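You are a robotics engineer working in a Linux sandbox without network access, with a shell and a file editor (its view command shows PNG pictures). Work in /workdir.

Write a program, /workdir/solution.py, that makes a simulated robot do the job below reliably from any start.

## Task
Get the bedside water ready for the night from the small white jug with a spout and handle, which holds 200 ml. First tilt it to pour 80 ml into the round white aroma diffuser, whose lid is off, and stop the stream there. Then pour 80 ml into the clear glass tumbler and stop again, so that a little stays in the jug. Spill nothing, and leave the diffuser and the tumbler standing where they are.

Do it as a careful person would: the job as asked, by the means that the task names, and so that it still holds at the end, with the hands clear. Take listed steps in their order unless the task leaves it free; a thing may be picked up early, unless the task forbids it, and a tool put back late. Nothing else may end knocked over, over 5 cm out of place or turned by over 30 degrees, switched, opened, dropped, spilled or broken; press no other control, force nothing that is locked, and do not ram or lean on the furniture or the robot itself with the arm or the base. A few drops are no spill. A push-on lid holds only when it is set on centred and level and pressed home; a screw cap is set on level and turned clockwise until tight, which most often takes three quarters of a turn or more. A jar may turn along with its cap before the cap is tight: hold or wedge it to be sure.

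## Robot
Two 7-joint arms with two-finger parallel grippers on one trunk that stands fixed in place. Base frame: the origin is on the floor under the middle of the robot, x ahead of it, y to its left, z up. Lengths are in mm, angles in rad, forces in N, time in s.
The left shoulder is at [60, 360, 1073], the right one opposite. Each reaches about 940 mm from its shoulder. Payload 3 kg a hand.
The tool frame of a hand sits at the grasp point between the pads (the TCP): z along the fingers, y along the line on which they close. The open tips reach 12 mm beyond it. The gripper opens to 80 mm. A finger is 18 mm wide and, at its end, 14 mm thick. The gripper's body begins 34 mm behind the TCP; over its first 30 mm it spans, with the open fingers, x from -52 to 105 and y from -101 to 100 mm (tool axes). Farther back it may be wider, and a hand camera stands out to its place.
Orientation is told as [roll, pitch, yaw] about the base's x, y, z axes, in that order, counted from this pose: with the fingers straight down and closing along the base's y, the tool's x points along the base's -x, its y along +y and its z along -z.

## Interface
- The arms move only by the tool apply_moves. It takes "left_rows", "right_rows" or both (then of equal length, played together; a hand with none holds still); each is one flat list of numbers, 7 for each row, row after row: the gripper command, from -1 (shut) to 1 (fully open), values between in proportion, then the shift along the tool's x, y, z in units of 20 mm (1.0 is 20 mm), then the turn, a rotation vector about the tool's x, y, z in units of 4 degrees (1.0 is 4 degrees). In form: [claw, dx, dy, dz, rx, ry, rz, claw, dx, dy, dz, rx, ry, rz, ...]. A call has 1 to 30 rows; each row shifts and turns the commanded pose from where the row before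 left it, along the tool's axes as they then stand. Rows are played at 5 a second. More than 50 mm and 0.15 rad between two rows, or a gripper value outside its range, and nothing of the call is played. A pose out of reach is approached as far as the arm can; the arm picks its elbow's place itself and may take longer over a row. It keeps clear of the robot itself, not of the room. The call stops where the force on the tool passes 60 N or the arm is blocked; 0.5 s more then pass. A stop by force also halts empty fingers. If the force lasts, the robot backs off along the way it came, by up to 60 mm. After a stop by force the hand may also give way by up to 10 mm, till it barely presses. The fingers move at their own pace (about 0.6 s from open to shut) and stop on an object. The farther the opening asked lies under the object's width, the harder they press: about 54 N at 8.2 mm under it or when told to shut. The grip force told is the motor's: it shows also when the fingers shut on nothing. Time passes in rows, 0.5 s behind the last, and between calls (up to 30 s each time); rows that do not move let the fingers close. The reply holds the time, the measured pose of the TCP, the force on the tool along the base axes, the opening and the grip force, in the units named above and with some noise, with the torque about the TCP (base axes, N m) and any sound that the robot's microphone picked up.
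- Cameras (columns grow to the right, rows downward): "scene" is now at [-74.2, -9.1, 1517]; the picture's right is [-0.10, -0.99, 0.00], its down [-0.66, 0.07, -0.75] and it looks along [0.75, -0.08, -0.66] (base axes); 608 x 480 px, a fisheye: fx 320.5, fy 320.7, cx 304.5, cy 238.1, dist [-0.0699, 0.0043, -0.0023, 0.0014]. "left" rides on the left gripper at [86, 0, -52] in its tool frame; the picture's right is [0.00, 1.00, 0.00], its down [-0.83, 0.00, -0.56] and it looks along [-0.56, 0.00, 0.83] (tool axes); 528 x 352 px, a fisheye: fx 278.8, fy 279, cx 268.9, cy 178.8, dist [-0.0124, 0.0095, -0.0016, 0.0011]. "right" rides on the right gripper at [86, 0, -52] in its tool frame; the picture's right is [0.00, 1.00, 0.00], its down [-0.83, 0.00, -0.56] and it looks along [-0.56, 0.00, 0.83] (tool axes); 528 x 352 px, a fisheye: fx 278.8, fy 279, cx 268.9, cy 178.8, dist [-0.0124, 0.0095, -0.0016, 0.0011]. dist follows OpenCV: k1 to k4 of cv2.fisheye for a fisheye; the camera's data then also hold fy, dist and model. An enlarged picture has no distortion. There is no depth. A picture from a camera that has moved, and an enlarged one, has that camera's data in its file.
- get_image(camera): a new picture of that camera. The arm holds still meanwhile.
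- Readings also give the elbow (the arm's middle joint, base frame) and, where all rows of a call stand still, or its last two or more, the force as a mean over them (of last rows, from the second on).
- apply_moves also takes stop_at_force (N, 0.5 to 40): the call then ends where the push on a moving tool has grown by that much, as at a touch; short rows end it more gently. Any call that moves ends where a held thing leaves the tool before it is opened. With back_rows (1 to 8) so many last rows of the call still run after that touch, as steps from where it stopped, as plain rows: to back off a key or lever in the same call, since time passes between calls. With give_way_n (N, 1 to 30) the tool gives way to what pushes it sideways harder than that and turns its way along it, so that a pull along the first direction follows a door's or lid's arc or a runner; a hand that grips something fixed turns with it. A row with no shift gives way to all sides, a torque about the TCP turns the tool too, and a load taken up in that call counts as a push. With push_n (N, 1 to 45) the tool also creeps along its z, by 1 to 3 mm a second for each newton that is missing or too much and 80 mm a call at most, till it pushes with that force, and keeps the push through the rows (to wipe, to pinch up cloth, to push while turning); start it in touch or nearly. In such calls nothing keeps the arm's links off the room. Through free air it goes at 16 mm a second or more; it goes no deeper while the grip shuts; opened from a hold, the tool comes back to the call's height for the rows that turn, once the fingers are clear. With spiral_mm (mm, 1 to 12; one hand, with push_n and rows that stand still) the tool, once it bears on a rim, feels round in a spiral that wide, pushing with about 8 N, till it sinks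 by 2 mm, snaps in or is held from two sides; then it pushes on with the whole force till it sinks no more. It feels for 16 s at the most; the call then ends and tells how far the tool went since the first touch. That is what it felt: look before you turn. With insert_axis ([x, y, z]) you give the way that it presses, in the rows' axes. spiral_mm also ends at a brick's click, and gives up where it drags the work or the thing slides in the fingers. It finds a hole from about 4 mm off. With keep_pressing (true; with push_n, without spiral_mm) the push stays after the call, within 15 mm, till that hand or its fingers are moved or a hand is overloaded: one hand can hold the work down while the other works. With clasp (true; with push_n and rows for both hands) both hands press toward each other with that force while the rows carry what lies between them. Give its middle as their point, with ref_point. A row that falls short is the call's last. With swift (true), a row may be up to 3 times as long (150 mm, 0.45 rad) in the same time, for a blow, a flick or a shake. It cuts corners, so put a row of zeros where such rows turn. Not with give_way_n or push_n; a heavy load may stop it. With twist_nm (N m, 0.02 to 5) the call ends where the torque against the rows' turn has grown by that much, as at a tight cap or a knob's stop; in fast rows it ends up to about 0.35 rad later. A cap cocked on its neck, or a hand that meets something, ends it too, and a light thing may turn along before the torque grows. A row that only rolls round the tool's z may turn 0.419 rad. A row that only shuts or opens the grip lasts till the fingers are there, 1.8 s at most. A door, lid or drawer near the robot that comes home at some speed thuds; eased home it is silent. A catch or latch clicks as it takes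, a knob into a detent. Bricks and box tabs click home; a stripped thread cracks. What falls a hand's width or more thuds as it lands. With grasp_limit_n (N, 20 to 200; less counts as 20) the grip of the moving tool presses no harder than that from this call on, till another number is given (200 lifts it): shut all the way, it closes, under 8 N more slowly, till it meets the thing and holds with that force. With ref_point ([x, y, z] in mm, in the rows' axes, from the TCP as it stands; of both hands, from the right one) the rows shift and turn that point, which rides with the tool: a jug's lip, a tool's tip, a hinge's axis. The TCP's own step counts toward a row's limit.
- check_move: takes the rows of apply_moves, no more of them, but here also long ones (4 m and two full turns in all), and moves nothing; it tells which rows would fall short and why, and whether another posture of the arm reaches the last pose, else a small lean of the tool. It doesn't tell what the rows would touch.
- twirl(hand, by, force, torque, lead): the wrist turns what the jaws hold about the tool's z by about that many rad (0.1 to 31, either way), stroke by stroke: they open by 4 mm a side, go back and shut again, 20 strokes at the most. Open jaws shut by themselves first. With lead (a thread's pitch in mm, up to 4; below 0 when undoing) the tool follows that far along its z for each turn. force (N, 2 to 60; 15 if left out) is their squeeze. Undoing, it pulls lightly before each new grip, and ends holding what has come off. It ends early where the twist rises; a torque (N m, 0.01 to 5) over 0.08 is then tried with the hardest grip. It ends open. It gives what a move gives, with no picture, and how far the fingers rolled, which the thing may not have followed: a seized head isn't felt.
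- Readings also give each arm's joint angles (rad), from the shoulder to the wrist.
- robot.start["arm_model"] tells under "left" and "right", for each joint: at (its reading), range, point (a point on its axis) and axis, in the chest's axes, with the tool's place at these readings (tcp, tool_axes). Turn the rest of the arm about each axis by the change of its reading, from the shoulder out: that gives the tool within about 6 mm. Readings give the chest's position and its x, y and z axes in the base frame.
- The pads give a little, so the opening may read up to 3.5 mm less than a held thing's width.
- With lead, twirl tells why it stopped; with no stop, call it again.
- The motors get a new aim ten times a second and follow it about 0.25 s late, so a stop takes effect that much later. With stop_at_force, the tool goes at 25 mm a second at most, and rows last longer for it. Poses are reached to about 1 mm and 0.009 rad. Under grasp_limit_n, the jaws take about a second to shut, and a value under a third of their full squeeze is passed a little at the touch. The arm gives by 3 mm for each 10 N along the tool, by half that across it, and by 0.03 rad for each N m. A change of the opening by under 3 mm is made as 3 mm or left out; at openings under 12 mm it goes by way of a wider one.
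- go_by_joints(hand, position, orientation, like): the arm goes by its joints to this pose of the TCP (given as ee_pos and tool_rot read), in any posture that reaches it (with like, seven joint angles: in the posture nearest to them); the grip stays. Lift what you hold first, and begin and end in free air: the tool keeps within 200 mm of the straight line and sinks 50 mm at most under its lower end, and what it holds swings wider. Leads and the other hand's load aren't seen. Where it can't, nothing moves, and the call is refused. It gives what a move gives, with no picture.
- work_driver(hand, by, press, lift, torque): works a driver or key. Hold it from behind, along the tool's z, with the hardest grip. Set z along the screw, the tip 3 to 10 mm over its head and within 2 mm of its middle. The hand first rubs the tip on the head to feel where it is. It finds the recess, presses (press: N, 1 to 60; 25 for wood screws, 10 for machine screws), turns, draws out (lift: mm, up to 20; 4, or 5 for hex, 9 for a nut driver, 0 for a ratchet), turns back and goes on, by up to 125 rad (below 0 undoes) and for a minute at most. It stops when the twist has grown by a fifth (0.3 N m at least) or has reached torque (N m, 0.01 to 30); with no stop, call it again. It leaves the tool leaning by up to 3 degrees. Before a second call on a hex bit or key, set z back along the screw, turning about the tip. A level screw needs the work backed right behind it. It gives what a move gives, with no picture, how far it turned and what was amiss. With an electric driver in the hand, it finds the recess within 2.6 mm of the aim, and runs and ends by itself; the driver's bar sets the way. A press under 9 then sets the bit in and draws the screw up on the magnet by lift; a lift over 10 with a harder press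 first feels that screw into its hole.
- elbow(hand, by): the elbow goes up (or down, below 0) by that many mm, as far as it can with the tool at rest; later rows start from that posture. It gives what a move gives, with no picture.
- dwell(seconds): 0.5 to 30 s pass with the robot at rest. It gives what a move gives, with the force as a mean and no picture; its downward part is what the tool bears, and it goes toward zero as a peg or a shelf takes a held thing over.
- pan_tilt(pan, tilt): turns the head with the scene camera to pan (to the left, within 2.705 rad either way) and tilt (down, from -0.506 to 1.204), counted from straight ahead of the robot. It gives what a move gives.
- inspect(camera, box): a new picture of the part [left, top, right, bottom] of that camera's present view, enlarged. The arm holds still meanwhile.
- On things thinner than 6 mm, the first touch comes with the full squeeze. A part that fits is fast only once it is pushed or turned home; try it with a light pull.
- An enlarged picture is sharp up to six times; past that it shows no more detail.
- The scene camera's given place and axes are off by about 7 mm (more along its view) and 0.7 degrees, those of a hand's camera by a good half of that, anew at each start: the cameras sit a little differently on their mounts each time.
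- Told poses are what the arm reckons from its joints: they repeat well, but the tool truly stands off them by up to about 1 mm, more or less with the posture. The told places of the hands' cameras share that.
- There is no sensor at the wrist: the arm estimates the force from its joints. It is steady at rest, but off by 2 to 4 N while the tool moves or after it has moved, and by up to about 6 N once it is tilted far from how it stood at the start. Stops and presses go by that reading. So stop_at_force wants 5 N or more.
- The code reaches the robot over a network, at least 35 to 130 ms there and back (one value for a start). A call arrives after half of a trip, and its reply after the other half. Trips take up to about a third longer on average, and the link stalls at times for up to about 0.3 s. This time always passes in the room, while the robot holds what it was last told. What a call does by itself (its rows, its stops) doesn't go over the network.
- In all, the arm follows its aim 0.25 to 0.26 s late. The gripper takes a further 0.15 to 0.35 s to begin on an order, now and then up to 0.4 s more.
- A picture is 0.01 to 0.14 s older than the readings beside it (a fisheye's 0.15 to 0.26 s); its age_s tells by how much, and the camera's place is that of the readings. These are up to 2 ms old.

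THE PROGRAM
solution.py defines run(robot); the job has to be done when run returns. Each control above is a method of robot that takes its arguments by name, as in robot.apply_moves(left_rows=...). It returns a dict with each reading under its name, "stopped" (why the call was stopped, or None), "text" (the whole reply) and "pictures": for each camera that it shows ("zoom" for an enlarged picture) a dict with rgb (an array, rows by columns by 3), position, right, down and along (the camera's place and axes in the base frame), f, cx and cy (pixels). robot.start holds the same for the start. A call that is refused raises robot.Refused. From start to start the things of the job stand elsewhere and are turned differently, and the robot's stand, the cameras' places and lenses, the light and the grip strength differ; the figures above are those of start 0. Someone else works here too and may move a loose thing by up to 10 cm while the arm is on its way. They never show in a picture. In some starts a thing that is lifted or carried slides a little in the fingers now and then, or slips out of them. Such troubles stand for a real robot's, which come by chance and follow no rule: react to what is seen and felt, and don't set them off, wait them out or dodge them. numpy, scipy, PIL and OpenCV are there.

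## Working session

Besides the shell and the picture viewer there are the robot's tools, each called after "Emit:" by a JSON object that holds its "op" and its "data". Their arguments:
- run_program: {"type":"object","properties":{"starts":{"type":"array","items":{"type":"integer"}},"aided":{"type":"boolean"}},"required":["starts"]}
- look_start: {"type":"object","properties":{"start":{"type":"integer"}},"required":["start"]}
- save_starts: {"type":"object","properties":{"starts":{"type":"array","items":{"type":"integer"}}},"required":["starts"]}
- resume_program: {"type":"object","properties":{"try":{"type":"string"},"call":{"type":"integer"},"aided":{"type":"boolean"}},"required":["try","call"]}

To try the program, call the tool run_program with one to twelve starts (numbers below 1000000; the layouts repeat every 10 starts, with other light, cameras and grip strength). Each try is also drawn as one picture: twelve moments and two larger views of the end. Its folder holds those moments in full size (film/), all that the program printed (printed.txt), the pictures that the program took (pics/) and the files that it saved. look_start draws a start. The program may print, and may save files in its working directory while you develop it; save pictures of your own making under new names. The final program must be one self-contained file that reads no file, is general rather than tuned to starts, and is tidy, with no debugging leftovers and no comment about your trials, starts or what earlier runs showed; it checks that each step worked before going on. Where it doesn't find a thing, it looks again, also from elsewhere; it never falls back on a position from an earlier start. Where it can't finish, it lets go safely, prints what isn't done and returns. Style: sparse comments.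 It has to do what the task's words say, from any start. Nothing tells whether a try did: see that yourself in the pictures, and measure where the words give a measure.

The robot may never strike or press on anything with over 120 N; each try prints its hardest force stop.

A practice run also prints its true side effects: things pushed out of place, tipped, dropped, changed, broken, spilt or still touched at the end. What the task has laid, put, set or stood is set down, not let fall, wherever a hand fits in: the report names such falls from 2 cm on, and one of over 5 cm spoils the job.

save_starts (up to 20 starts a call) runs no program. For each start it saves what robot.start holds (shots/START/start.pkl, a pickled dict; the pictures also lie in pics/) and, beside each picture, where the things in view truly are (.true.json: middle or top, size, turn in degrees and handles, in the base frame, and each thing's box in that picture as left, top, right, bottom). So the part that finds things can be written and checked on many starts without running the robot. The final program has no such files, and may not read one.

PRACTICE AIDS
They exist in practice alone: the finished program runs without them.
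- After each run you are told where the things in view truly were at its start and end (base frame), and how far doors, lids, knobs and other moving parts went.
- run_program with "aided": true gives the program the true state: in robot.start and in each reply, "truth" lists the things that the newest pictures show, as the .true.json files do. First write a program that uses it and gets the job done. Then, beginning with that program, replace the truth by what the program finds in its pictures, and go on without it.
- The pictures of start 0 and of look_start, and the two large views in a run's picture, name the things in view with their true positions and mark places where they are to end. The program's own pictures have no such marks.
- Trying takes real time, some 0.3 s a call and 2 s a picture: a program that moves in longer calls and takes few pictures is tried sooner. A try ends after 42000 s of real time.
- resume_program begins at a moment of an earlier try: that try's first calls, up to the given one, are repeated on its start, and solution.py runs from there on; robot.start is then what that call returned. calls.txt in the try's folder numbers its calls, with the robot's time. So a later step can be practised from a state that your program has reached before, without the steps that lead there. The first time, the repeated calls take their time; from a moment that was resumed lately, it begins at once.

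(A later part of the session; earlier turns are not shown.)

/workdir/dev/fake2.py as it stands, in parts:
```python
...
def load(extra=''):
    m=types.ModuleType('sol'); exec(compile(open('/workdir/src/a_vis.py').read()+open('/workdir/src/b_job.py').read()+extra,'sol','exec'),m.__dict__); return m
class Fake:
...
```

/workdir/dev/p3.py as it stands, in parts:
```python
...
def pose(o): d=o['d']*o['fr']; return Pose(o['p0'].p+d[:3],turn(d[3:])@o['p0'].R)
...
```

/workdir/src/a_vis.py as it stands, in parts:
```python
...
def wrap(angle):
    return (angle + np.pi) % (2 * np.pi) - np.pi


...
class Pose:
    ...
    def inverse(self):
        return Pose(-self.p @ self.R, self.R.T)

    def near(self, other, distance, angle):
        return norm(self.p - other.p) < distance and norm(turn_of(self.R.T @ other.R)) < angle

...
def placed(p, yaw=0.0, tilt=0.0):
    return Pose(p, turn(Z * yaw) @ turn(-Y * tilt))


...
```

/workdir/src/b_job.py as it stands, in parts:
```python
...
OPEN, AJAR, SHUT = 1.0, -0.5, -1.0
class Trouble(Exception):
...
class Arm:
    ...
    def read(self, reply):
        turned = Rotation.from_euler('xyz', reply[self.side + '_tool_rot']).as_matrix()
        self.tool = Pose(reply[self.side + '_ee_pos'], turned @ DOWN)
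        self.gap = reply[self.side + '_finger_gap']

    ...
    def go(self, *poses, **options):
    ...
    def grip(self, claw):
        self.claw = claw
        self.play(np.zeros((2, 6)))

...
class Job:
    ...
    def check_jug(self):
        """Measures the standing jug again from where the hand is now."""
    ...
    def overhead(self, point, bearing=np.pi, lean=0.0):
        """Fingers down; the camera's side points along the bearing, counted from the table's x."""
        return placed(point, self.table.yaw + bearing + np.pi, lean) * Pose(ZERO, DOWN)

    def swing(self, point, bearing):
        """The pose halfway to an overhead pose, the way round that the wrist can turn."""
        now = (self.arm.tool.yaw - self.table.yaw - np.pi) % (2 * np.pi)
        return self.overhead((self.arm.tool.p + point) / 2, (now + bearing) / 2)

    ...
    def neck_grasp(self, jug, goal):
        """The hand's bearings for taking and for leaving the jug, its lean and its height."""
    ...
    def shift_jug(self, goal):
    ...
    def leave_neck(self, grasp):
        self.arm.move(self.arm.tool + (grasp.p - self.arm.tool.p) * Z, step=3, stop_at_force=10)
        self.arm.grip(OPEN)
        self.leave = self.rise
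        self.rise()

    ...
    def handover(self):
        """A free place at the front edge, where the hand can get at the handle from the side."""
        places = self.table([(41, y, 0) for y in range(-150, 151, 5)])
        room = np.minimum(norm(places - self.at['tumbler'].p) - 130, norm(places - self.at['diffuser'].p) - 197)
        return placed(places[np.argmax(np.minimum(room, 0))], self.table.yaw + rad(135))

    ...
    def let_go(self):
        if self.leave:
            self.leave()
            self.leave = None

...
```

```bash
cd /workdir; sed -n 1,330p src/b_job.py
```

```text
# ---------------------------------------------------------------- arms

DOWN = np.diag([-1.0, 1.0, -1.0])
OPEN, AJAR, SHUT = 1.0, -0.5, -1.0


class Trouble(Exception):
    pass


def ease(start, end, rows):
    """A value for each row, with a soft start and end."""
    s = np.arange(1, rows + 1) / rows
    return start + (end - start) * s * s * (3 - 2 * s)


class Arm:
    def __init__(self, robot, side):
        self.robot, self.side, self.claw = robot, side, OPEN
        self.read(robot.start)

    def read(self, reply):
        turned = Rotation.from_euler('xyz', reply[self.side + '_tool_rot']).as_matrix()
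        self.tool = Pose(reply[self.side + '_ee_pos'], turned @ DOWN)
        self.gap = reply[self.side + '_finger_gap']

    def play(self, rows, **options):
        """Returns why the arm was stopped, or None."""
        rows = np.insert(np.vstack([rows, np.zeros(6)]), 0, self.claw, 1)
        for i in range(0, len(rows), 30):
            reply = self.robot.apply_moves(**{self.side + '_rows': rows[i:i + 30].ravel().tolist()}, **options)
            self.read(reply)
            if reply['stopped']:
                return reply['stopped']
        return None

    def move(self, *poses, step=35, **options):
        rows = []
        for last, pose in zip((self.tool, *poses), poses):
            shift, spin = (pose.p - last.p) @ last.R, turn_of(last.R.T @ pose.R)
            n = int(max(norm(shift) / step, norm(spin) / 0.145)) + 1
            rows += [np.r_[shift @ turn(spin * i / n) / 20, spin / rad(4)] / n for i in range(n)]
        return self.play(rows, **options)

    def go(self, *poses, **options):
        for way in (poses, poses[-1:]):
            stopped = self.move(*way, **options)
            if stopped:
                raise Trouble(f'the {self.side} hand was stopped: {stopped}')
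            if self.tool.near(poses[-1], 6, 0.05):
                return
        raise Trouble(f'the {self.side} hand did not arrive')

    def grip(self, claw):
        self.claw = claw
        self.play(np.zeros((2, 6)))

    def wait(self, seconds):
        self.read(self.robot.dwell(seconds=seconds))


# ---------------------------------------------------------------- pouring

FILL, DOSE = 200.0, 80.0
TAIL = 1.0      # still runs out while the jug tips back
LIP = np.array([-37.0, 0, 100])

# How far the lip stays short of a mouth's middle: a full stream leaps ahead, a thin one curls back.
FULL_STREAM, THIN_STREAM = 14.0, 2.0

# From the side, one finger through the handle, where the jug's weight wedges it against the fingers.
HANDLE_GRASP = Pose([65, 3.5, 46.5], turn(Y * rad(36)) @ np.column_stack([Z, -X, -Y]))

# The water that the jug keeps at each tilt.
TILTS = rad([20, 37, 53.6, 56.5, 59.1, 62.2, 65, 68, 71.1, 74.3, 77.3, 80.7, 83.3, 86.5, 89.5])
KEPT = np.array([240, 200, 151, 138, 125, 110, 94, 80, 66, 52, 41.3, 32.5, 26, 19, 13])

HAND_BODY = np.array([(x, y, z) for x in (-32, 0, 32) for y in range(-100, 101, 10) for z in (-34, -55, -80)]
                     + [(-55, y, z) for y in (-20, 20) for z in (-34, -70)])
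OPEN_HAND = np.vstack([HAND_BODY, [(x, y, 12) for x in (-9, 9) for y in (-52, 52)],
                       [(105, y, z) for y in (-25, 25) for z in (-34, -75)],
                       50 * heading(spread(np.pi, 0.5)) - 140 * Z])


def kept_at(tilt):
    return np.interp(tilt, TILTS, KEPT)


def tilt_for(water):
    return np.interp(water, KEPT[::-1], TILTS[::-1])


def pouring(vessel, profile, yaw, tilt, short, hold, clear=11.0):
    """The jug's lowest pose with its lip over the vessel's mouth that keeps jug and hand clear of it."""
    jug = placed(short * heading(yaw), yaw, tilt) * Pose(-LIP)
    z = np.linspace(0, 100, 26)
    front = np.column_stack([-spline(JUG_WALL)(z) - np.clip(z - 82, 0, None) / 3, 0 * z, z])
    points = jug(np.vstack([front, spread(27, 6)[:, None] * X, hold.inverse()(HAND_BODY)]))
    z = np.linspace(profile[0, 1], profile[-1, 1], 30)
    radii = np.r_[spline(profile)(z), np.linspace(profile[-1, 0], 0, 15)]
    heights = np.r_[z, np.full(15, z[-1] + 2)]
    apart = np.abs(norm(points[:, None, :2]) - radii)
    rise = heights - points[:, 2:] + np.sqrt(np.clip(clear ** 2 - apart ** 2, 0, None))
    return jug + (vessel.p + rise[apart < clear].max() * Z)


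# ---------------------------------------------------------------- the job

SHAPES = {'jug': jug_shape, 'diffuser': diffuser_shape, 'tumbler': tumbler_shape}

# Profile, bearing of the jug's handle against the table, and tilt for each row of the pour.
VESSELS = {'diffuser': (GLOBE, rad(148), rad(3.8)), 'tumbler': (GLASS, rad(180), rad(1.15))}

PARKED = {'left': Pose([430, 190, 1090], DOWN), 'right': Pose([580, -340, 910], DOWN)}
ELBOW_UP = [0.04, 0.17, 0.0, 2.32, 0.0, 0.65, 0.04]
HEAD_AIMS = [(-0.1, 0.95), (0.25, 0.85), (-0.45, 0.85)]
ALOFT = (70, -150, 400)     # in the table's frame, as are the lookouts
LOOKOUTS = [[(75, -105, 260), (33, 55, 230)], [(33, 95, 280), (50, -50, 230)]]
BEDSIDE_HEIGHT = 500    # where the search begins; the hand's camera then measures it
FREE_DEPTH = 185        # the hand stays this near the front edge, clear of the fan


class Job:
    def __init__(self, robot):
        self.robot = robot
        self.arm, self.other = Arm(robot, 'right'), Arm(robot, 'left')
        self.table = None       # middle of the top's front edge, x inward
        self.at = {}
        self.wide = self.display = self.tare = None
        self.mount = self.head_error = ZERO
        self.home = None
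        self.hold = None        # the jug in the tool's frame, while it is held by the handle
        self.leave = None       # how to get the hand off the jug
        self.water = FILL
        self.poured = dict.fromkeys(VESSELS, 0.0)
        self.to_fill = list(VESSELS)
        self.put_back = False

    # Looking

    def picture(self, camera):
        return self.robot.get_image(camera=camera)['pictures'][camera]

    def shot(self):
        return self.picture('right'), self.arm.tool, self.arm.gap

    def hand_view(self, shot=None):
        picture, tool, gap = shot or self.shot()
        return View(picture, tool.R @ self.mount), behind_fingers(tool, gap)

    def head_view(self, point, half=50):
        middle = np.clip(self.wide.project(point), half, self.wide.size - half).astype(int)
        reply = self.robot.inspect(camera='scene', box=np.r_[middle - half, middle + half].tolist())
        return View(reply['pictures']['zoom'], self.head_error)

    def survey(self):
        """Finds the table with the head's camera, and returns the things that it shows on it."""
        self.head_error, seen = ZERO, None
        for pan, tilt in HEAD_AIMS:
            self.robot.pan_tilt(pan=pan, tilt=tilt)
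            self.arm.wait(0.5)
            self.wide = View(self.picture('scene'))
            top = find_top(self.wide, BEDSIDE_HEIGHT)
            if top is None:
                continue
            view = self.head_view(top[0].p + 30 * Z, 110)
            middle, side = find_top(view, BEDSIDE_HEIGHT) or top
            yaws = middle.yaw + np.arange(4) * np.pi / 2
            from_shoulder = middle.p - self.robot.start['arm_model']['right']['point'][0]
            self.table = placed(middle.p, yaws[np.argmax(heading(yaws) @ from_shoulder)]) * Pose(-side / 2 * X)
            seen = {name: locate(view, shape, [middle], 270, np.pi * (name == 'jug'))
                    for name, shape in SHAPES.items()}
            if all(seen.values()):
                break
        if seen is None:
            raise Trouble('the table was not found')
        return seen

    def find(self, name, guess, shots):
        """Looks for a thing near the guess, then all over the table; returns its pose and the view."""
        tries = [(shot, [self.table * Pose([x, y, 0]) for x in (70, 200) for y in (-140, 0, 140)], 75, np.pi, 3)
                 for shot in shots]
        if guess:
            nearest = sorted(shots, key=lambda shot: norm(shot[1].p - guess.p))
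            tries = [(shot, [guess], 25, 0.15, 16) for shot in nearest] + tries
        for shot, guesses, span, swing, rise in tries:
            view, hidden = self.hand_view(shot)
            pose = locate(view, SHAPES[name], guesses, span, swing * (name == 'jug'), rise, hidden)
            if pose and view.shows(pose(70 * Z)):
                return pose, view
        return None

    def measure(self, seen):
        """Takes the things' places and the table's height from the hand's camera."""
        found = dict.fromkeys(SHAPES)
        self.arm.go(self.overhead(self.table(ALOFT)))
        for places in LOOKOUTS:
            shots = []
            for place in places:
                self.arm.go(self.overhead(self.table(place)))
                shots.append(self.shot())
            self.mount = camera_offset(shots)
            found = {name: found[name] or self.find(name, seen[name], shots) for name in found}
            if all(found.values()):
                break
        else:
            raise Trouble('not found: ' + ', '.join(name for name in found if not found[name]))
        height = np.median([pose.p[2] for pose, _ in found.values()])
        for name, (pose, view) in found.items():
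            sight = pose(70 * Z) - view.pos
            self.at[name] = pose + sight * (height - pose.p[2]) / sight[2]
        errors = [self.at[name].p - pose.p for name, pose in seen.items() if pose]
        errors = [error for error in errors if norm(error) < 40]
        self.head_error = np.median(errors, 0) if errors else (height - BEDSIDE_HEIGHT) * Z
        self.table += self.head_error

    def check_jug(self):
        """Measures the standing jug again from where the hand is now."""
        for _ in range(2):
            view, hidden = self.hand_view()
            jug = locate(view, held_jug_shape, [self.at['jug']], 9, 0.15, 3, hidden)
            if jug:
                self.at['jug'] = jug
                return jug
        raise Trouble('the jug is not where it was')

    def jug_fits(self, guesses):
        view, hidden = self.hand_view()
        return [fit(view, held_jug_shape, guess, [3, 3, 3, 0.1, 0.1, 0.1], reaches, hidden, HANDLE_GRASP.p)
                for guess in guesses for reaches in ((2, 1.5, 1, 0.7), (8, 5, 3, 1.5, 0.7))]

    def jug_on_finger(self):
        guesses = [self.arm.tool * Pose([0, 3, z]) * HANDLE_GRASP.inverse() for z in (0, 8, 16, 24)]
        jug = best_fit(self.jug_fits(guesses), 0.55)
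        return jug and jug.inverse()(self.arm.tool.p)[1] < 19

    def track(self):
        """Measures how the jug sits in the fingers, and returns its pose."""
        last, seat = self.arm.tool * self.hold, HANDLE_GRASP.p
        for span in (3, 18):
            fits = self.jug_fits(last * placed(seat, 0, slide) * Pose(-seat) for slide in rad(spread(span, 3)))
            # Seen edge-on, the rim's two sides fit almost alike: the smaller change of tilt then wins.
            jug, share = max(fits, key=lambda found: found[1] - abs(found[0].tilt - last.tilt))
            if share > 0.6:
                self.hold = self.arm.tool.inverse() * jug
                return jug
        raise Trouble('the jug is not seen in the fingers')

    # Moving the jug by its neck

    def overhead(self, point, bearing=np.pi, lean=0.0):
        """Fingers down; the camera's side points along the bearing, counted from the table's x."""
        return placed(point, self.table.yaw + bearing + np.pi, lean) * Pose(ZERO, DOWN)

    def swing(self, point, bearing):
        """The pose halfway to an overhead pose, the way round that the wrist can turn."""
        now = (self.arm.tool.yaw - self.table.yaw - np.pi) % (2 * np.pi)
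        return self.overhead((self.arm.tool.p + point) / 2, (now + bearing) / 2)

    def clearance(self, tool):
        """How far the open hand stays from the vessels and from the fan's part of the table."""
        points = tool(OPEN_HAND)
        x, _, z = self.table.inverse()(points).T
        gaps = [np.maximum(FREE_DEPTH - x, 150 - z)]
        for name, (profile, _, _) in VESSELS.items():
            beside = norm((points - self.at[name].p)[:, :2]) - np.interp(z, profile[:, 1], profile[:, 0])
            gaps.append(np.maximum(beside, z - profile[-1, 1] - 2))
        return np.min(gaps, 1)

    def neck_grasp(self, jug, goal):
        """The hand's bearings for taking and for leaving the jug, its lean and its height."""
        handle, wanted = (wrap(pose.yaw - self.table.yaw - np.pi / 2) + np.pi / 2 for pose in (jug, goal))
        bearings, options = rad(np.arange(125, 321, 3)), []
        for take, lean, height in product(bearings, rad([0, 12, 24]), (86, 95)):
            skew = abs(wrap(2 * (take - handle))) / 2
            if skew < rad(38):
                leave = take if lean else np.clip(take + wanted - handle, bearings[0], bearings[-1])
                gaps = np.array([self.clearance(self.overhead(pose(height * Z), bearing, lean))
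                                 for pose, bearing in ((jug, take), (goal, leave))])
                tight = np.clip(6 - gaps, 0, None).sum(0) @ [0.2, 1, 1]
                cost = tight + abs(take + wanted - handle - leave) + skew / 2 + lean + height / 50
                options.append((cost, take, leave, lean, height))
        return min(options)[1:]

    def shift_jug(self, goal):
        for _ in range(4):
            jug = self.at['jug']
            if jug.near(goal, 8, 0.12):
                return
            take, leave, lean, height = self.neck_grasp(jug, goal)
            above = self.overhead(jug(height * Z), take, lean) * Pose(-40 * Z)
            high = above + self.table.R @ [-30, 0, 50]
            self.arm.go(self.swing(high.p, take), high, above)
            self.leave = self.rise
            jug = self.check_jug()
            self.home = self.home or jug
            grasp = self.overhead(jug(height * Z), take, lean)
            self.arm.go(grasp * Pose(-35 * Z), grasp, step=10, stop_at_force=15)
            self.leave = partial(self.leave_neck, grasp)
            self.arm.grip(SHUT)
            if not 52 < self.arm.gap < 70:
                raise Trouble("the fingers missed the jug's neck")

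            roomy = self.handover()
            way = [(jug, take), *((roomy, a) for a in np.linspace(take, leave, 4)), (goal, leave)]
            self.arm.go(*(self.overhead([*pose.p[:2], grasp.p[2] + 7], a, lean) for pose, a in way), step=8)
            self.at['jug'] = placed([*goal.p[:2], jug.p[2]], jug.yaw + leave - take)
            self.let_go()
            self.check_jug()
        raise Trouble('the jug did not get to its place')

    def leave_neck(self, grasp):
        self.arm.move(self.arm.tool + (grasp.p - self.arm.tool.p) * Z, step=3, stop_at_force=10)
        self.arm.grip(OPEN)
        self.leave = self.rise
        self.rise()

    def rise(self):
        above = self.arm.tool * Pose(-40 * Z)
        self.arm.go(above, above + self.table.R @ [-30, 0, 65])

    # Holding the jug by its handle

    def handover(self):
        """A free place at the front edge, where the hand can get at the handle from the side."""
        places = self.table([(41, y, 0) for y in range(-150, 151, 5)])
        room = np.minimum(norm(places - self.at['tumbler'].p) - 130, norm(places - self.at['diffuser'].p) - 197)
        return placed(places[np.argmax(np.minimum(room, 0))], self.table.yaw + rad(135))
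```

```bash
cd /workdir; sed -n 330,800p src/b_job.py
```

```text
        return placed(places[np.argmax(np.minimum(room, 0))], self.table.yaw + rad(135))

    def take_handle(self):
        jug = self.at['jug']
        self.home = self.home or jug
        high = jug.p + self.table.R @ [-30, 0, 230]
        beside = jug * HANDLE_GRASP * Pose(-70 * Z)
        self.arm.claw = AJAR
        self.arm.go(self.swing(high, rad(135)), self.overhead(high, rad(135)))
        self.arm.go(beside + 150 * Z)
        self.arm.go(beside + 20 * Z, step=25)
        grasp = self.check_jug() * HANDLE_GRASP
        self.leave = self.leave_handle
        self.arm.go(grasp * Pose(-50 * Z), grasp, step=8, stop_at_force=15)
        jug = self.check_jug()
        if not self.arm.tool.near(jug * HANDLE_GRASP, 6, 0.15):
            raise Trouble('the handle is not between the fingers')
        self.arm.grip(SHUT)
        if not 5 < self.arm.gap < 13:
            raise Trouble('the fingers missed the handle')
        self.hold = self.arm.tool.inverse() * jug
        jug = self.track()
        self.at['jug'] = placed(jug.p, jug.yaw)
        self.carry(self.at['jug'] + 105 * Z, 8)

    def carry(self, goal, rows, bow=ZERO):
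        start = self.arm.tool * self.hold
        shift, spin = goal(LIP) - start(LIP), turn_of(goal.R @ start.R.T)
        to_tool = Pose(-LIP) * self.hold.inverse()
        self.arm.go(*(Pose(start(LIP) + s * shift + 4 * s * (1 - s) * bow, turn(s * spin) @ start.R) * to_tool
                      for s in ease(0, 1, rows)), step=49)

    def bring_back(self):
        above = self.at['jug'] + 90 * Z
        if not above.near(self.arm.tool * self.hold, 5, 0.05):
            self.carry(above, 10)

    def unhook(self):
        """Draws the finger out of the handle, after rocking it, as the light jug may cling to it."""
        self.arm.grip(AJAR)
        seat = self.arm.tool
        for rock in (0.14, 0.21, 0.28):
            rocking = [(seat + -2 * Z) * placed(ZERO, angle) for angle in (rock, -rock)]
            self.arm.go(*rocking, seat, seat * Pose(-24 * Z), step=8)
            if not self.jug_on_finger():
                return
            self.arm.go(seat, step=8)
        raise Trouble('the jug does not come off the finger')

    def leave_handle(self):
        if self.hold:
            stand = self.at['jug']
            self.bring_back()
            self.carry(stand + 8 * Z, 7)
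            with suppress(Trouble):
                self.track()
            self.arm.move((stand + -0.5 * Z) * self.hold.inverse(), step=3, stop_at_force=15)
            self.hold = None
        self.unhook()
        beside = self.at['jug'] * HANDLE_GRASP * Pose(-70 * Z)
        beside = self.arm.tool * Pose(self.arm.tool.inverse()(beside.p) * Z)
        self.arm.go(beside, step=14)
        self.leave = None
        high = self.at['jug'].p + self.table.R @ [-30, 0, 230]
        self.arm.go(beside + 150 * Z, self.overhead(high, rad(135)))
        self.arm.claw = OPEN

    # Pouring

    def pour_pose(self, name, tilt, short):
        profile, bearing, _ = VESSELS[name]
        return pouring(self.at[name], profile, self.table.yaw + bearing, tilt, short, self.hold)

    def tilts_to(self, tilt, pace):
        start = (self.arm.tool * self.hold).tilt
        return ease(start, tilt, max(2, round(abs(tilt - start) / pace)))

    def tip(self, name, way):
        self.arm.go(*(self.pour_pose(name, tilt, short) * self.hold.inverse() for tilt, short in way), step=49)

    def pour(self, name, portion):
        tilt = tilt_for(self.water - portion)
        short = FULL_STREAM if portion > 35 else THIN_STREAM
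        self.tip(name, [(t, short) for t in self.tilts_to(tilt, VESSELS[name][2])]
                 + [(tilt, s) for s in ease(short, THIN_STREAM, 4)])
        self.book(name, min(self.water, kept_at(self.track().tilt)))

    def stop_stream(self, name):
        left = min(self.water, kept_at((self.arm.tool * self.hold).tilt) - TAIL)
        self.tip(name, [(t, THIN_STREAM) for t in self.tilts_to(rad(25), rad(5.2))])
        self.arm.wait(0.5)
        self.book(name, left)

    def vessel_view(self, name):
        return self.head_view(self.at[name].p + self.table.R @ [-35, 10, 90])

    def approach(self, name):
        """Brings the spout over the vessel, and makes sure that the vessel is still there."""
        self.track()
        ready = self.pour_pose(name, tilt_for(self.water) - rad(18), FULL_STREAM)
        distance = norm(ready(LIP) - (self.arm.tool * self.hold)(LIP))
        bow = self.table.R @ [-45, 0, 10] if name == 'tumbler' else ZERO
        self.carry(ready, 5 + round(distance / 48), bow)
        hidden = behind_load(self.arm.tool, self.track())
        for _ in range(2):
            view = self.vessel_view(name)
            pose = locate(view, SHAPES[name], [self.at[name]], 0, hidden=hidden, least=0.55)
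            if pose and pose.near(self.at[name], 10, np.pi):
                return view
        raise Trouble(f'the {name} is not where it was')

    def weigh(self, expected):
        """The water in the diffuser by the scale, or None if it shows nothing believable."""
        for _ in range(3 if self.tare else 0):
            grams = read_display(self.vessel_view('diffuser'), self.display)
            if grams and abs(grams - self.tare - expected) < 60:
                return grams - self.tare
        return None

    def book(self, name, left):
        """Notes that the jug's water went down to what is left, and what the vessel got."""
        expected = self.poured[name] + self.water - left
        weighed = self.weigh(expected) if name == 'diffuser' else None
        self.poured[name] = expected if weighed is None else weighed
        self.water = left

    def fill(self, name):
        view = self.approach(name)
        if name == 'diffuser':
            self.display = find_display(view, self.at[name])
            self.tare = self.tare or read_display(view, self.display)
        try:
            for _ in range(6):
                missing = DOSE - TAIL - self.poured[name]
                if missing < 6.5 or self.water < KEPT[-1] + 2:
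                    break
                self.pour(name, missing if missing < 35 else 0.72 * missing)
        finally:
            self.stop_stream(name)

    def check_level(self):
        """Looks at the water in the tumbler, and tops it up if it is plainly too little."""
        self.track()
        self.bring_back()
        amount = tumbler_content(self.vessel_view('tumbler'), self.at['tumbler'])
        if amount is None:
            print('The level in the tumbler could not be seen')
            return
        print(f'The level in the tumbler shows about {amount:.0f} ml')
        if abs(amount - self.poured['tumbler']) > 18:
            self.poured['tumbler'] = amount
        if amount < DOSE - 18:
            self.fill('tumbler')

    # The whole

    def let_go(self):
        if self.leave:
            self.leave()
            self.leave = None

    def park(self):
        self.let_go()
        for arm in (self.other, self.arm):
            goal, tool = PARKED[arm.side], arm.tool
            if tool.near(goal, 10, 0.1):
                continue
            if self.table and tool.p[2] < self.table.p[2] + 380:
                way = [tool + max(0, self.table.p[2] + 260 - tool.p[2]) * Z, self.overhead(self.table(ALOFT))]
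            else:
                way = [tool + max(0, goal.p[2] - tool.p[2]) / 2 * Z]
            arm.claw = OPEN
            arm.go(*way, goal, step=45)

    def return_jug(self):
        too_deep = max(0, self.table.inverse()(self.home.p)[0] + 60 - FREE_DEPTH)
        home = self.home + self.table.R @ [-too_deep, 0, 0]
        for name, (profile, _, _) in VESSELS.items():
            if np.any(norm(home([ZERO, 65 * X]) - self.at[name].p) < profile[:, 0].max() + np.array([45, 15])):
                print(f"The {name} now stands in the jug's place")
                return
        self.shift_jug(home)
        self.put_back = True

    def work(self):
        self.park()
        with suppress(self.robot.Refused):
            self.arm.read(self.robot.go_by_joints(hand='right', position=PARKED['right'].p.tolist(),
                                                  orientation=[0, 0, 0], like=ELBOW_UP))
        self.measure(self.survey())
        if self.to_fill:
            self.shift_jug(self.handover())
            self.take_handle()
            while self.to_fill:
                self.fill(self.to_fill[0])
                self.to_fill.pop(0)
            self.check_level()
            self.let_go()
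            self.check_jug()
        self.return_jug()

    def report(self):
        for name, amount in self.poured.items():
            verdict = 'Done' if name not in self.to_fill and abs(amount - DOSE) <= 8 else 'NOT DONE'
            print(f'{verdict}: {amount:.0f} of {DOSE:.0f} ml poured into the {name}')
        if not self.put_back:
            print('NOT DONE: the jug was not put back')


def attempt(robot, action, times):
    for _ in range(times):
        try:
            action()
            return True
        except (Trouble, robot.Refused) as trouble:
            print('Interrupted:', trouble)
    return False


def run(robot):
    job = Job(robot)
    attempt(robot, job.work, 5)
    if not attempt(robot, job.park, 3):
        print('NOT DONE: the hand is not clear of the table')
    job.report()
```

```bash
cd /workdir; cat dev/fake2.py; cat dev/r14.py; cat dev/z_log.py; cat dev/r3.py; cat dev/z_rest.py; ls runs
```

```text
"""Kinematic stand-in with ideal perception, to exercise the program's logic."""
import sys,os,pickle,types
sys.path.insert(0,'/workdir/dev')
import numpy as np
from base import Chain,tool_rpy
def load(extra=''):
    m=types.ModuleType('sol'); exec(compile(open('/workdir/src/a_vis.py').read()+open('/workdir/src/b_job.py').read()+extra,'sol','exec'),m.__dict__); return m
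class Fake:
    Refused=RuntimeError
    def __init__(s,m,n,events=()):
        import json,glob
        s.m=m; s.start=pickle.load(open(f'/workdir/shots/{n}/start.pkl','rb')); s.r={k:v for k,v in s.start.items() if k!='pictures'}
        T={t['name']:t for f in glob.glob(f'/workdir/shots/{n}/pics/*true.json') for t in json.load(open(f))['things']}
        L=pickle.load(open(f'/workdir/runs/014_start{20+n%10}/log.pkl','rb')); T={t['name']:t for t in L[0]['truth']}
        tz=T['tumbler']['foot_top_z'][0]; a=m.rad(T['milk jug']['yaw']); P=lambda k:np.r_[T[k]['centre'][:2],tz]
        s.W={'jug':m.placed(P('milk jug')-19*m.heading(a),a),'diffuser':m.placed(P('aroma diffuser')),'tumbler':m.placed(P('tumbler'))}
        s.mid=m.placed(P('aroma diffuser'),m.rad(T['aroma diffuser']['yaw']+180))*m.Pose([29,104,0]); s.E=s.mid*m.Pose([-225,0,0])
        s.hold=None; s.water=200; s.got={'diffuser':0,'tumbler':0,'spill':0}; s.events=list(events); s.calls=0; s.path=[]
        s.chain=Chain(s.start,'right'); s.q=np.array(s.start['right_joint angles']); s.worst=0; s.qs=[]
        names={m.jug_shape:'jug',m.held_jug_shape:'jug',m.diffuser_shape:'diffuser',m.tumbler_shape:'tumbler'}
        def locate(view,shape,guesses,span,*a,**k):
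            p=s.W[names[shape]]; m.best_fit([(p,.9)],0); return p if any(np.abs(g.p-p.p)[:2].max()<span+12 for g in guesses) else None
        m.locate=locate; m.find_top=lambda v,h:(s.mid,450); m.camera_offset=lambda x:np.zeros(3); m.fit=lambda *a:(s.W['jug'],.9)
        m.find_display=lambda *a:s.mid; m.read_display=lambda *a:264+round(s.got['diffuser']); m.tumbler_content=lambda *a:s.got['tumbler']; m.View.shows=lambda *a:True
    def apply_moves(s,**kw):
        m=s.m; s.calls+=1
        for c,name,p,a in s.events:
            if c==s.calls: s.W[name]=s.E*m.placed([*p,0],m.rad(a))
        for h in('left','right'):
            if h+'_rows' in kw:
                rows=np.array(kw[h+'_rows']).reshape(-1,7); assert 1<=len(rows)<=30
                T=m.Pose(s.r[h+'_ee_pos'],m.Rotation.from_euler('xyz',s.r[h+'_tool_rot']).as_matrix()@m.DOWN); s.r=dict(s.r)
                for r in rows:
                    assert np.linalg.norm(r[1:4])*20<50 and np.linalg.norm(r[4:])*np.radians(4)<.15
                    T=T*m.Pose(r[1:4]*20,m.turn(r[4:]*m.rad(4)))
                    s.r['clock']+=max(.2,np.linalg.norm(r[1:4])*20/25 if 'stop_at_force' in kw else 0)
                    if h=='right':
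                        s.q,e=s.chain.ik(T.p,T.R,s.q,6); s.worst=max(s.worst,e); s.qs.append(s.q); s.path.append((s.E.inverse()*T,s.E.inverse()*s.W['jug'],s.calls,s.r['right_finger_gap']))
                        if r[0]==-1:
                            if s.hold is None: s.hold=T.inverse()*s.W['jug']
                            s.W['jug']=T*s.hold; s.r['right_finger_gap']=61 if s.hold.inverse().p[0]<20 else 8.5
                            left=min(s.water,m.kept_at(s.W['jug'].tilt)); lip=s.W['jug'](m.LIP)
                            k=[n for n in('diffuser','tumbler') if m.norm((lip-s.W[n].p)[:2])<25]+['spill']; s.got[k[0]]+=s.water-left; s.water=left
                        else: s.hold=None; s.r['right_finger_gap']=40+40*r[0]
                s.r[h+'_ee_pos']=list(T.p); s.r[h+'_tool_rot']=list(tool_rpy(T.R))
        s.r['clock']+=.6
        return s.r
    def pan_tilt(s,**k): return s.r
    def go_by_joints(s,**k): print('   posture',s.q.round(2)); return s.r
    def dwell(s,seconds): s.r['clock']+=seconds; return s.r
    def get_image(s,camera): return dict(pictures={camera:s.start['pictures'][camera]})
    def inspect(s,camera,box): return dict(pictures={'zoom':s.start['pictures'][camera]})
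def go(n,events=(),extra=''):
    m=load(extra); f=Fake(m,n,events); j0=f.W['jug']; m.run(f); q=np.array(f.qs)
    print('  ->',n,{k:round(v) for k,v in f.got.items()},'t',round(f.r['clock']),'calls',f.calls,'ik',round(f.worst,1),'q7',q[:,6].min().round(2),q[:,6].max().round(2),'jug',np.round(f.W['jug'].p-j0.p),round(np.degrees(m.wrap(f.W['jug'].yaw-j0.yaw))))
    return f
if __name__=='__main__':
    os.makedirs('/tmp/f',exist_ok=True); os.chdir('/tmp/f')
    if os.path.exists('trace.txt'): os.remove('trace.txt')
    go(0,extra=open('/workdir/dev/z_log.py').read())
    for n in (1,4,8): go(n)
    go(0,[(6,'jug',(175,20),80)]); go(1,[(6,'jug',(120,40),265)]); go(3,[(20,'tumbler',(60,130),0)])
import sys,os,time; sys.path.insert(0,'/workdir/dev'); import fake2,numpy as np
os.chdir('/tmp/f')
m=fake2.load(); f=fake2.Fake(m,0); j=m.Job(f); j.table=m.Pose([0,0,0]); j.at={'diffuser':m.placed([193,-105,0]),'tumbler':m.placed([76,160,0])}
H=j.handover(); print(H.p)
def show(a,b):
    t=time.time(); take,leave,lean,h=j.neck_grasp(a,b)
    print(a.p[:2],round(np.degrees(a.yaw)),'->',b.p[:2],round(np.degrees(b.yaw)),':',np.degrees([take,leave,lean]).round(),h,j.clearance(j.overhead(a(h*m.Z),take,lean)).round(),j.clearance(j.overhead(b(h*m.Z),leave,lean)).round(),round(time.time()-t,2))
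P=lambda x,y,a:m.placed([x,y,0],m.rad(a))
for h in (P(78,48,0),P(120,68,177),P(98,59,200)): show(h,H); show(H,h)
for h in (P(150,20,0),P(175,20,0),P(190,25,180),P(35,85,0),P(113,16,137),P(140,20,135),P(100,80,135),P(150,60,200),P(40,-10,0)): show(h,H)
show(P(113,16,137),P(78,48,0))


import pickle as _pk
_LOG=[]; _S={'clock':0,'T':{}}
def _tr(*a): open('trace.txt','a').write(f"{_S['clock']:6.1f} "+' '.join(str(np.round(x,2)) if isinstance(x,(float,np.ndarray)) else str(x) for x in a)+'\n')
class _Proxy:
    def __init__(s,r): s._r=r; s.start=r.start; s.Refused=r.Refused
    def __getattr__(s,n):
        def call(**kw):
            r=getattr(s._r,n)(**kw)
            if 'clock' in r: _S['clock']=r['clock']; _S['r']={k:v for k,v in r.items() if k.startswith('right')}
            if r.get('stopped'): _tr('STOP',r['stopped'])
            if n=='apply_moves' and 'right_rows' in kw: _tr('  move',len(kw['right_rows'])//7,r['right_joint angles'],'F',r['right_force'],'gap',r['right_finger_gap'],r['right_grip_force'])
            for t in r.get('truth') or []: _S['T'][t['name']]=t
            for k,p in (r.get('pictures') or {}).items():
                import sys; f=sys._getframe(); names=[]
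                while f and f.f_code.co_name!='work': names.append(f.f_code.co_name); f=f.f_back
                names=[x for x in names if x not in('call','picture','shot','hand_view','head_view','vessel_view','w')][:4]
                p=dict(p); p['rgb']=cv2.imencode('.png',p['rgb'])[1]
                _LOG.append(dict(tag=f"{len(_LOG)}:{'/'.join(names[::-1])}:{k}",pic=p,truth=r.get('truth'),r=_S.get('r'),clock=_S['clock'],state={a:_pk.loads(_pk.dumps(_plain(getattr(_S['job'],a)))) for a in('at','table','mount','head_error','hold','display','poured','water')}))
            return r
        return call
def _plain(x):
    if isinstance(x,Pose): return (x.p,x.R)
    if isinstance(x,dict): return {k:_plain(v) for k,v in x.items()}
    return x
_bf=best_fit
def best_fit(fits,least):
    _S['q']=round(max(f[1] for f in fits),2); _tr('  q',_S['q']); return _bf(fits,least)
def _after(name,fn):
    old=getattr(Job,name)
    def w(self,*a,**k):
        out=old(self,*a,**k); fn(self,out,*a); return out
    setattr(Job,name,w)
def _track(j,jug):
    g=j.hold.inverse(); t=_S['T'].get('milk jug',{})
    _tr('track tilt',np.degrees(jug.tilt),'true',t.get('tilt'),'seat',np.round(g.p,1),'rot',np.round(np.degrees(turn_of(g.R@HANDLE_GRASP.R.T)),1),'q',_S['q'],'gap',j.arm.gap)
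_after('track',_track)
_after('__init__',lambda j,o,*a:_S.update(job=j))
_after('book',lambda j,o,name,*a:_tr('book',name,j.poured[name],'left',j.water))
_after('check_jug',lambda j,o:_tr('jug',np.round(j.table.inverse()(o.p),1),np.degrees(wrap(o.yaw-j.table.yaw)),'q',_S['q']))
_after('measure',lambda j,o,*a:_tr('measure',j.table.p,np.degrees(j.table.yaw),{k:np.round(v.p,1).tolist() for k,v in j.at.items()},j.head_error,j.mount))
def _views(j):
    for b in _S.setdefault('boxes',[np.r_[m-55,m+55].tolist() for m in j.wide.project(j.table([[110,110,20],[130,-90,30]])).astype(int)]): j.robot.inspect(camera='scene',box=b)
_after('survey',lambda j,o:'boxes' in _S or _views(j))
_run=run
def run(robot):
    try:
        _run(_Proxy(robot)); j=_S['job']
        _views(j)
    finally: _pk.dump(_LOG,open('log.pkl','wb'))
from pv import *
A=[];B=[]
run=sys.argv[1]
for s in sys.argv[2:]:
    L=pickle.load(open(f'/workdir/runs/{run}_start{s}/log.pkl','rb'))
    for e,o in zip(L[-2:],(A,B)):
        im=cv2.imdecode(e['pic']['rgb'],1)[...,::-1].copy(); cv2.putText(im,s,(5,25),0,0.9,(0,255,255),2); o.append(im)
print(A[0].shape)
mont(A,'/tmp/m1.png',4,490); mont(B,'/tmp/m2.png',4,490)
def _rest(j,o):
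    _views(j)
    j.approach('diffuser'); before=j.weigh(80)
    j.tip('diffuser',[(t,8) for t in j.tilts_to(rad(118),rad(3.0))]); j.arm.wait(1.5)
    j.tip('diffuser',[(t,8) for t in j.tilts_to(rad(25),rad(5.2))])
    after=j.weigh(120); print('diffuser',before,'with rest',after,'-> tumbler',after and 200-after); j.track()
_after('check_level',_rest)
002_start1
003_start0
004_start0
005_start0
006_start0
007_start0
008_start0
009_start0
010_start21
010_start22
010_start23
011_start20
011_start21
011_start22
011_start23
011_start24
011_start25
011_start26
011_start27
011_start28
011_start29
012_start21
012_start25
012_start26
012_start29
013_start21
013_start25
013_start26
013_start27
013_start28
013_start29
014_start20
014_start21
014_start22
014_start23
014_start24
014_start25
014_start26
014_start27
014_start28
014_start29
015_start25
015_start27
015_start29
016_start30
016_start31
016_start32
016_start33
016_start34
016_start35
016_start36
016_start37
016_start38
016_start39
017_start39
018_start39
019_start39
020_start31
020_start32
020_start33
020_start35
020_start36
020_start39
```

View /workdir/start0/pics/000_scene.png

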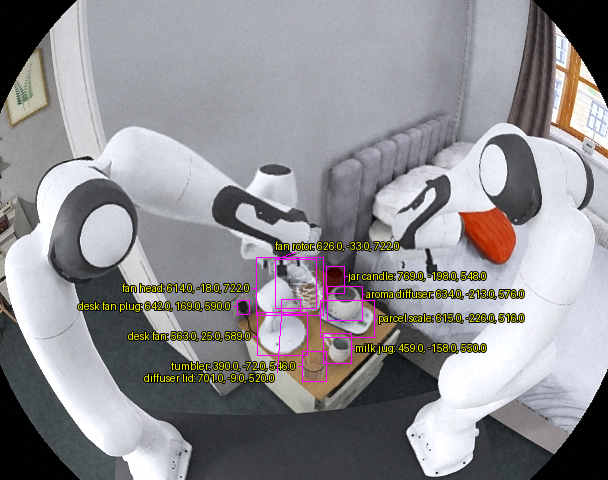

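```bash
cd /workdir; cp src/b_job.py dev/b_job_021.py; cp src/a_vis.py dev/a_vis_021.py; python - <<'E'
s=open('src/b_job.py').read()
old=s[s.index("    def shift_jug(self, goal):"):s.index("    def leave_neck(self, grasp):")]
new='''    def shift_jug(self, goal):
        """Stands the jug at the goal; a turn too long for one grasp is begun at the handover place."""
        for _ in range(5):
            jug = self.at['jug']
            if jug.near(goal, 8, 0.12):
                return
            for stop in (goal, placed(self.handover().p, goal.yaw)):
                take, leave, lean, height = self.neck_grasp(jug, stop)
                if abs(wrap(jug.yaw + leave - take - goal.yaw)) < 0.08:
                    break
            jug, grasp = self.take_neck(take, lean, height)
            way = [(jug, take), *((self.handover(), a) for a in np.linspace(take, leave, 4)), (stop, leave)]
            self.arm.go(*(self.overhead([*pose.p[:2], grasp.p[2] + 7], a, lean) for pose, a in way), step=8)
            self.at['jug'] = placed([*stop.p[:2], jug.p[2]], jug.yaw + leave - take)
            self.let_go()
            self.check_jug()
        raise Trouble('the jug did not get to its place')

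    def take_neck(self, bearing, lean, height):
        """Returns the poses of the jug and of the hand."""
        above = self.overhead(self.at['jug'](height * Z), bearing, lean) * Pose(-40 * Z)
        high = above + self.table.R @ [-30, 0, 50]
        self.arm.go(self.swing(high.p, bearing), high, above)
        self.leave = self.rise
        jug = self.check_jug()
        self.home = self.home or jug
        grasp = self.overhead(jug(height * Z), bearing, lean)
        self.arm.go(grasp * Pose(-35 * Z), grasp, step=10, stop_at_force=15)
        self.leave = partial(self.leave_neck, grasp)
        self.arm.grip(SHUT)
        if not 52 < self.arm.gap < 70:
            raise Trouble("the fingers missed the jug's neck")
        return jug, grasp

'''
open('src/b_job.py','w').write(s.replace(old,new))
E
export OMP_NUM_THREADS=1; python dev/r14.py; time python dev/fake2.py
```

```text
[41. 25.  0.]
[78. 48.] 0 -> [41. 25.] 135 : [179. 314.   0.] 86 [52. 54. 22.] [50. 49. 28.] 0.02
[41. 25.] 135 -> [78. 48.] 0 : [314. 179.   0.] 86 [50. 49. 28.] [52. 54. 22.] 0.03
[120.  68.] 177 -> [41. 25.] 135 : [176. 134.   0.] 86 [ 9. 40. 17.] [50. 99. 28.] 0.02
[41. 25.] 135 -> [120.  68.] 177 : [134. 176.   0.] 86 [50. 99. 28.] [ 9. 40. 17.] 0.03
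[98. 59.] -160 -> [41. 25.] 135 : [200. 135.   0.] 86 [23. 41. 12.] [51. 99. 28.] 0.02
[41. 25.] 135 -> [98. 59.] -160 : [134. 199.   0.] 86 [50. 99. 28.] [24. 41. 12.] 0.03
[150.  20.] 0 -> [41. 25.] 135 : [179. 179.  24.] 86 [11.  8. 12.] [107.  96.  25.] 0.02
[175.  20.] 0 -> [41. 25.] 135 : [173. 173.  24.] 95 [-14.   6.  38.] [105. 103.  33.] 0.02
[190.  25.] 180 -> [41. 25.] 135 : [164. 164.  24.] 86 [-22.   8.  37.] [102. 110.  16.] 0.02
[35. 85.] 0 -> [41. 25.] 135 : [188. 320.   0.] 86 [ 93. 102.   7.] [47. 52. 28.] 0.02
[113.  16.] 137 -> [41. 25.] 135 : [161. 159.   0.] 86 [ 9. 37. 28.] [78. 96. 28.] 0.03
[140.  20.] 135 -> [41. 25.] 135 : [161. 161.  24.] 86 [ 6. 30. 25.] [ 97. 112.  12.] 0.03
[100.  80.] 135 -> [41. 25.] 135 : [149. 149.   0.] 86 [ 6. 98. 14.] [65. 97. 28.] 0.03
[150.  60.] -160 -> [41. 25.] 135 : [191. 191.  24.] 86 [ 9. 25. 12.] [104.  77.  38.] 0.02
[ 40. -10.] 0 -> [41. 25.] 135 : [179. 314.   0.] 86 [90. 77. 31.] [50. 49. 28.] 0.02
[113.  16.] 137 -> [78. 48.] 0 : [173. 125.   0.] 86 [15. 17. 28.] [ 7. 91. 28.] 0.03
   posture [ 0.03  0.16  0.01  2.32 -0.    0.65  0.04]
The level in the tumbler shows about 80 ml
Done: 79 of 80 ml poured into the diffuser
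Done: 80 of 80 ml poured into the tumbler
  -> 0 {'diffuser': 79, 'tumbler': 80, 'spill': 0} t 110 calls 42 ik 0.1 q7 -2.84 0.75 jug [-0.  0. -1.] 0
   posture [ 0.01  0.17  0.02  2.32 -0.01  0.65  0.04]
The level in the tumbler shows about 80 ml
Done: 79 of 80 ml poured into the diffuser
Done: 80 of 80 ml poured into the tumbler
  -> 1 {'diffuser': 79, 'tumbler': 80, 'spill': 0} t 100 calls 42 ik 0.2 q7 -0.96 0.77 jug [ 0. -0. -0.] 0
   posture [ 0.    0.16  0.04  2.32 -0.01  0.66  0.05]
The level in the tumbler shows about 80 ml
Done: 79 of 80 ml poured into the diffuser
Done: 80 of 80 ml poured into the tumbler
  -> 4 {'diffuser': 79, 'tumbler': 80, 'spill': 0} t 99 calls 42 ik 0.1 q7 -0.93 0.79 jug [ 0. -0. -1.] 0
   posture [ 0.06  0.16 -0.03  2.32  0.01  0.65  0.03]
The level in the tumbler shows about 80 ml
Done: 79 of 80 ml poured into the diffuser
Done: 80 of 80 ml poured into the tumbler
  -> 8 {'diffuser': 79, 'tumbler': 80, 'spill': 0} t 110 calls 42 ik 0.2 q7 -2.4 0.96 jug [-0. -0. -1.] 0
   posture [ 0.03  0.16  0.01  2.32 -0.    0.65  0.04]
Interrupted: the jug is not where it was
   posture [ 0.06  0.16 -0.02  2.32  0.    0.65  0.03]
The level in the tumbler shows about 80 ml
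Done: 79 of 80 ml poured into the diffuser
Done: 80 of 80 ml poured into the tumbler
  -> 0 {'diffuser': 79, 'tumbler': 80, 'spill': 0} t 147 calls 62 ik 0.1 q7 -2.84 0.75 jug [55.  7. -1.] 80
   posture [ 0.01  0.17  0.02  2.32 -0.01  0.65  0.04]
The level in the tumbler shows about 80 ml
Done: 79 of 80 ml poured into the diffuser
Done: 80 of 80 ml poured into the tumbler
  -> 1 {'diffuser': 79, 'tumbler': 80, 'spill': 0} t 131 calls 56 ik 0.2 q7 -1.67 0.77 jug [ 21. -18.  -1.] 87
   posture [ 0.04  0.16 -0.    2.32  0.    0.65  0.04]
Interrupted: the tumbler is not where it was
   posture [ 0.94  0.27 -0.9   2.31  0.33  0.69 -0.2 ]
The level in the tumbler shows about 80 ml
The tumbler now stands in the jug's place
Done: 79 of 80 ml poured into the diffuser
Done: 80 of 80 ml poured into the tumbler
NOT DONE: the jug was not put back
  -> 3 {'diffuser': 79, 'tumbler': 80, 'spill': 0} t 145 calls 60 ik 0.2 q7 -1.66 0.8 jug [  3. -57.  -1.] 135
real	0m5.434s
user	0m5.300s
sys	0m0.128s
```

```bash
cd /workdir; export OMP_NUM_THREADS=1; python - <<'E'
import sys,pickle; sys.path.insert(0,'dev'); import fake2,numpy as np
m=fake2.load()
for n in range(10):
    f=fake2.Fake(m,n)
    L=pickle.load(open(f'/workdir/runs/014_start{20+n%10}/log.pkl','rb'))
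    print('layout',n,'table yaw',round(np.degrees(f.E.yaw)))
    for t in L[0]['truth']:
        if t['name'] in('milk jug','desk fan','fan head','parcel scale','tumbler','diffuser lid'):
            print('   ',t['name'],f.E.inverse()(t['centre']).round(),np.round(t['size']),round((t.get('yaw',0)-np.degrees(f.E.yaw))%360))
E
```

```text
layout 0 table yaw 40
    milk jug [97. 51. 50.] [115.  75. 100.] 0
    tumbler [100. 161.  46.] [80. 78. 92.] 96
layout 1 table yaw 46
    milk jug [99. 68. 50.] [115.  75. 100.] 178
    tumbler [ 60. 185.  46.] [80. 78. 92.] 256Traceback (most recent call last):
  File "<stdin>", line 9, in <module>
KeyError: 'size'
```

```bash
cd /workdir; export OMP_NUM_THREADS=1; python - <<'E'
import sys,pickle,json,glob; sys.path.insert(0,'dev'); import fake2,numpy as np
m=fake2.load()
for n in range(10):
    f=fake2.Fake(m,n)
    L=pickle.load(open(f'/workdir/runs/014_start{20+n%10}/log.pkl','rb'))
    T={}
    for e in L[::-1]:
        for t in e['truth'] or []: T[t['name']]=t
    print('layout',n,'table yaw',round(np.degrees(f.E.yaw)))
    for k in ('milk jug','desk fan','fan head','parcel scale','tumbler'):
        t=T.get(k)
        if t: print('   ',t['name'],f.E.inverse()(t.get('centre',t.get('top'))).round(),np.round(t.get('size',0)),round((t.get('yaw',0)-np.degrees(f.E.yaw))%360),end=';')
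    print()
print(T.get('desk fan'),T.get('parcel scale'))
E
```

```text
layout 0 table yaw 40
    milk jug [97. 51. 50.] [115.  75. 100.] 0;    desk fan [295. 124.  89.] [180. 180. 177.] 0;    fan head [306.  58. 222.] 0 320;    parcel scale [ 173. -102.   16.] [200. 130.  31.] 194;    tumbler [100. 161.  46.] [80. 78. 92.] 96;
layout 1 table yaw 46
    milk jug [99. 68. 50.] [115.  75. 100.] 178;    desk fan [291. 126.  89.] [180. 180. 177.] 0;    fan head [304.  60. 222.] 0 314;    parcel scale [ 173. -101.   15.] [200. 130.  31.] 194;    tumbler [ 60. 185.  46.] [80. 78. 92.] 256;
layout 2 table yaw 41
    milk jug [95. 50. 50.] [115.  75. 100.] 0;    desk fan [292. 125.  88.] [180. 180. 177.] 0;    fan head [304.  59. 222.] 0 319;    parcel scale [ 172. -102.   15.] [200. 130.  31.] 194;    tumbler [ 74. 165.  46.] [80. 78. 92.] 246;
layout 3 table yaw 41
    milk jug [95. 50. 50.] [115.  75. 100.] 0;    desk fan [292. 125.  89.] [180. 180. 177.] 0;    fan head [304.  59. 222.] 0 319;    parcel scale [ 172. -101.   16.] [200. 130.  31.] 194;    tumbler [108. 179.  46.] [80. 78. 92.] 238;
layout 4 table yaw 46
    milk jug [84. 46. 50.] [115.  75. 100.] 189;    desk fan [293. 125.  89.] [180. 180. 177.] 0;    fan head [305.  58. 222.] 0 314;    parcel scale [ 173. -101.   16.] [200. 130.  31.] 194;    tumbler [ 63. 172.  46.] [80. 78. 92.] 0;
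layout 5 table yaw 40
    milk jug [83. 55. 50.] [115.  75. 100.] 199;    desk fan [294. 125.  89.] [180. 180. 177.] 0;    fan head [306.  58. 222.] 0 320;    parcel scale [ 173. -102.   16.] [200. 130.  31.] 194;    tumbler [130. 161.  46.] [80. 78. 92.] 180;
layout 6 table yaw 44
    milk jug [94. 50. 50.] [115.  75. 100.] 0;    desk fan [291. 125.  89.] [180. 180. 177.] 0;    fan head [303.  59. 222.] 0 316;    parcel scale [ 172. -102.   15.] [200. 130.  31.] 194;    tumbler [107. 154.  46.] [80. 78. 92.] 93;
layout 7 table yaw 45
    milk jug [96. 51. 50.] [115.  75. 100.] 360;    desk fan [293. 126.  89.] [180. 180. 177.] 360;    fan head [305.  59. 222.] 0 315;    parcel scale [ 173. -101.   16.] [200. 130.  31.] 194;    tumbler [144. 163.  46.] [80. 78. 92.] 84;
layout 8 table yaw 52
    milk jug [97. 51. 50.] [115.  75. 100.] 0;    desk fan [294. 125.  88.] [180. 180. 177.] 0;    fan head [306.  59. 222.] 0 308;    parcel scale [ 174. -101.   15.] [200. 130.  31.] 194;    tumbler [108. 169.  46.] [80. 78. 92.] 303;
layout 9 table yaw 50
    milk jug [97. 51. 50.] [115.  75. 100.] 360;    desk fan [294. 124.  88.] [180. 180. 177.] 360;    fan head [306.  59. 222.] 0 310;    parcel scale [ 173. -101.   15.] [200. 130.  31.] 194;    tumbler [ 71. 163.  46.] [80. 78. 92.] 240;
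{'name': 'desk fan', 'centre': [529.0, 169.0, 589.0], 'size': [180.0, 180.0, 177.0], 'yaw': 50.0, 'tilt': 0, 'foot_top_z': [501.0, 678.0]} {'name': 'parcel scale', 'centre': [624.0, -69.0, 516.0], 'size': [200.0, 130.0, 31.0], 'yaw': -116.0, 'tilt': 0, 'foot_top_z': [501.0, 532.0]}
```

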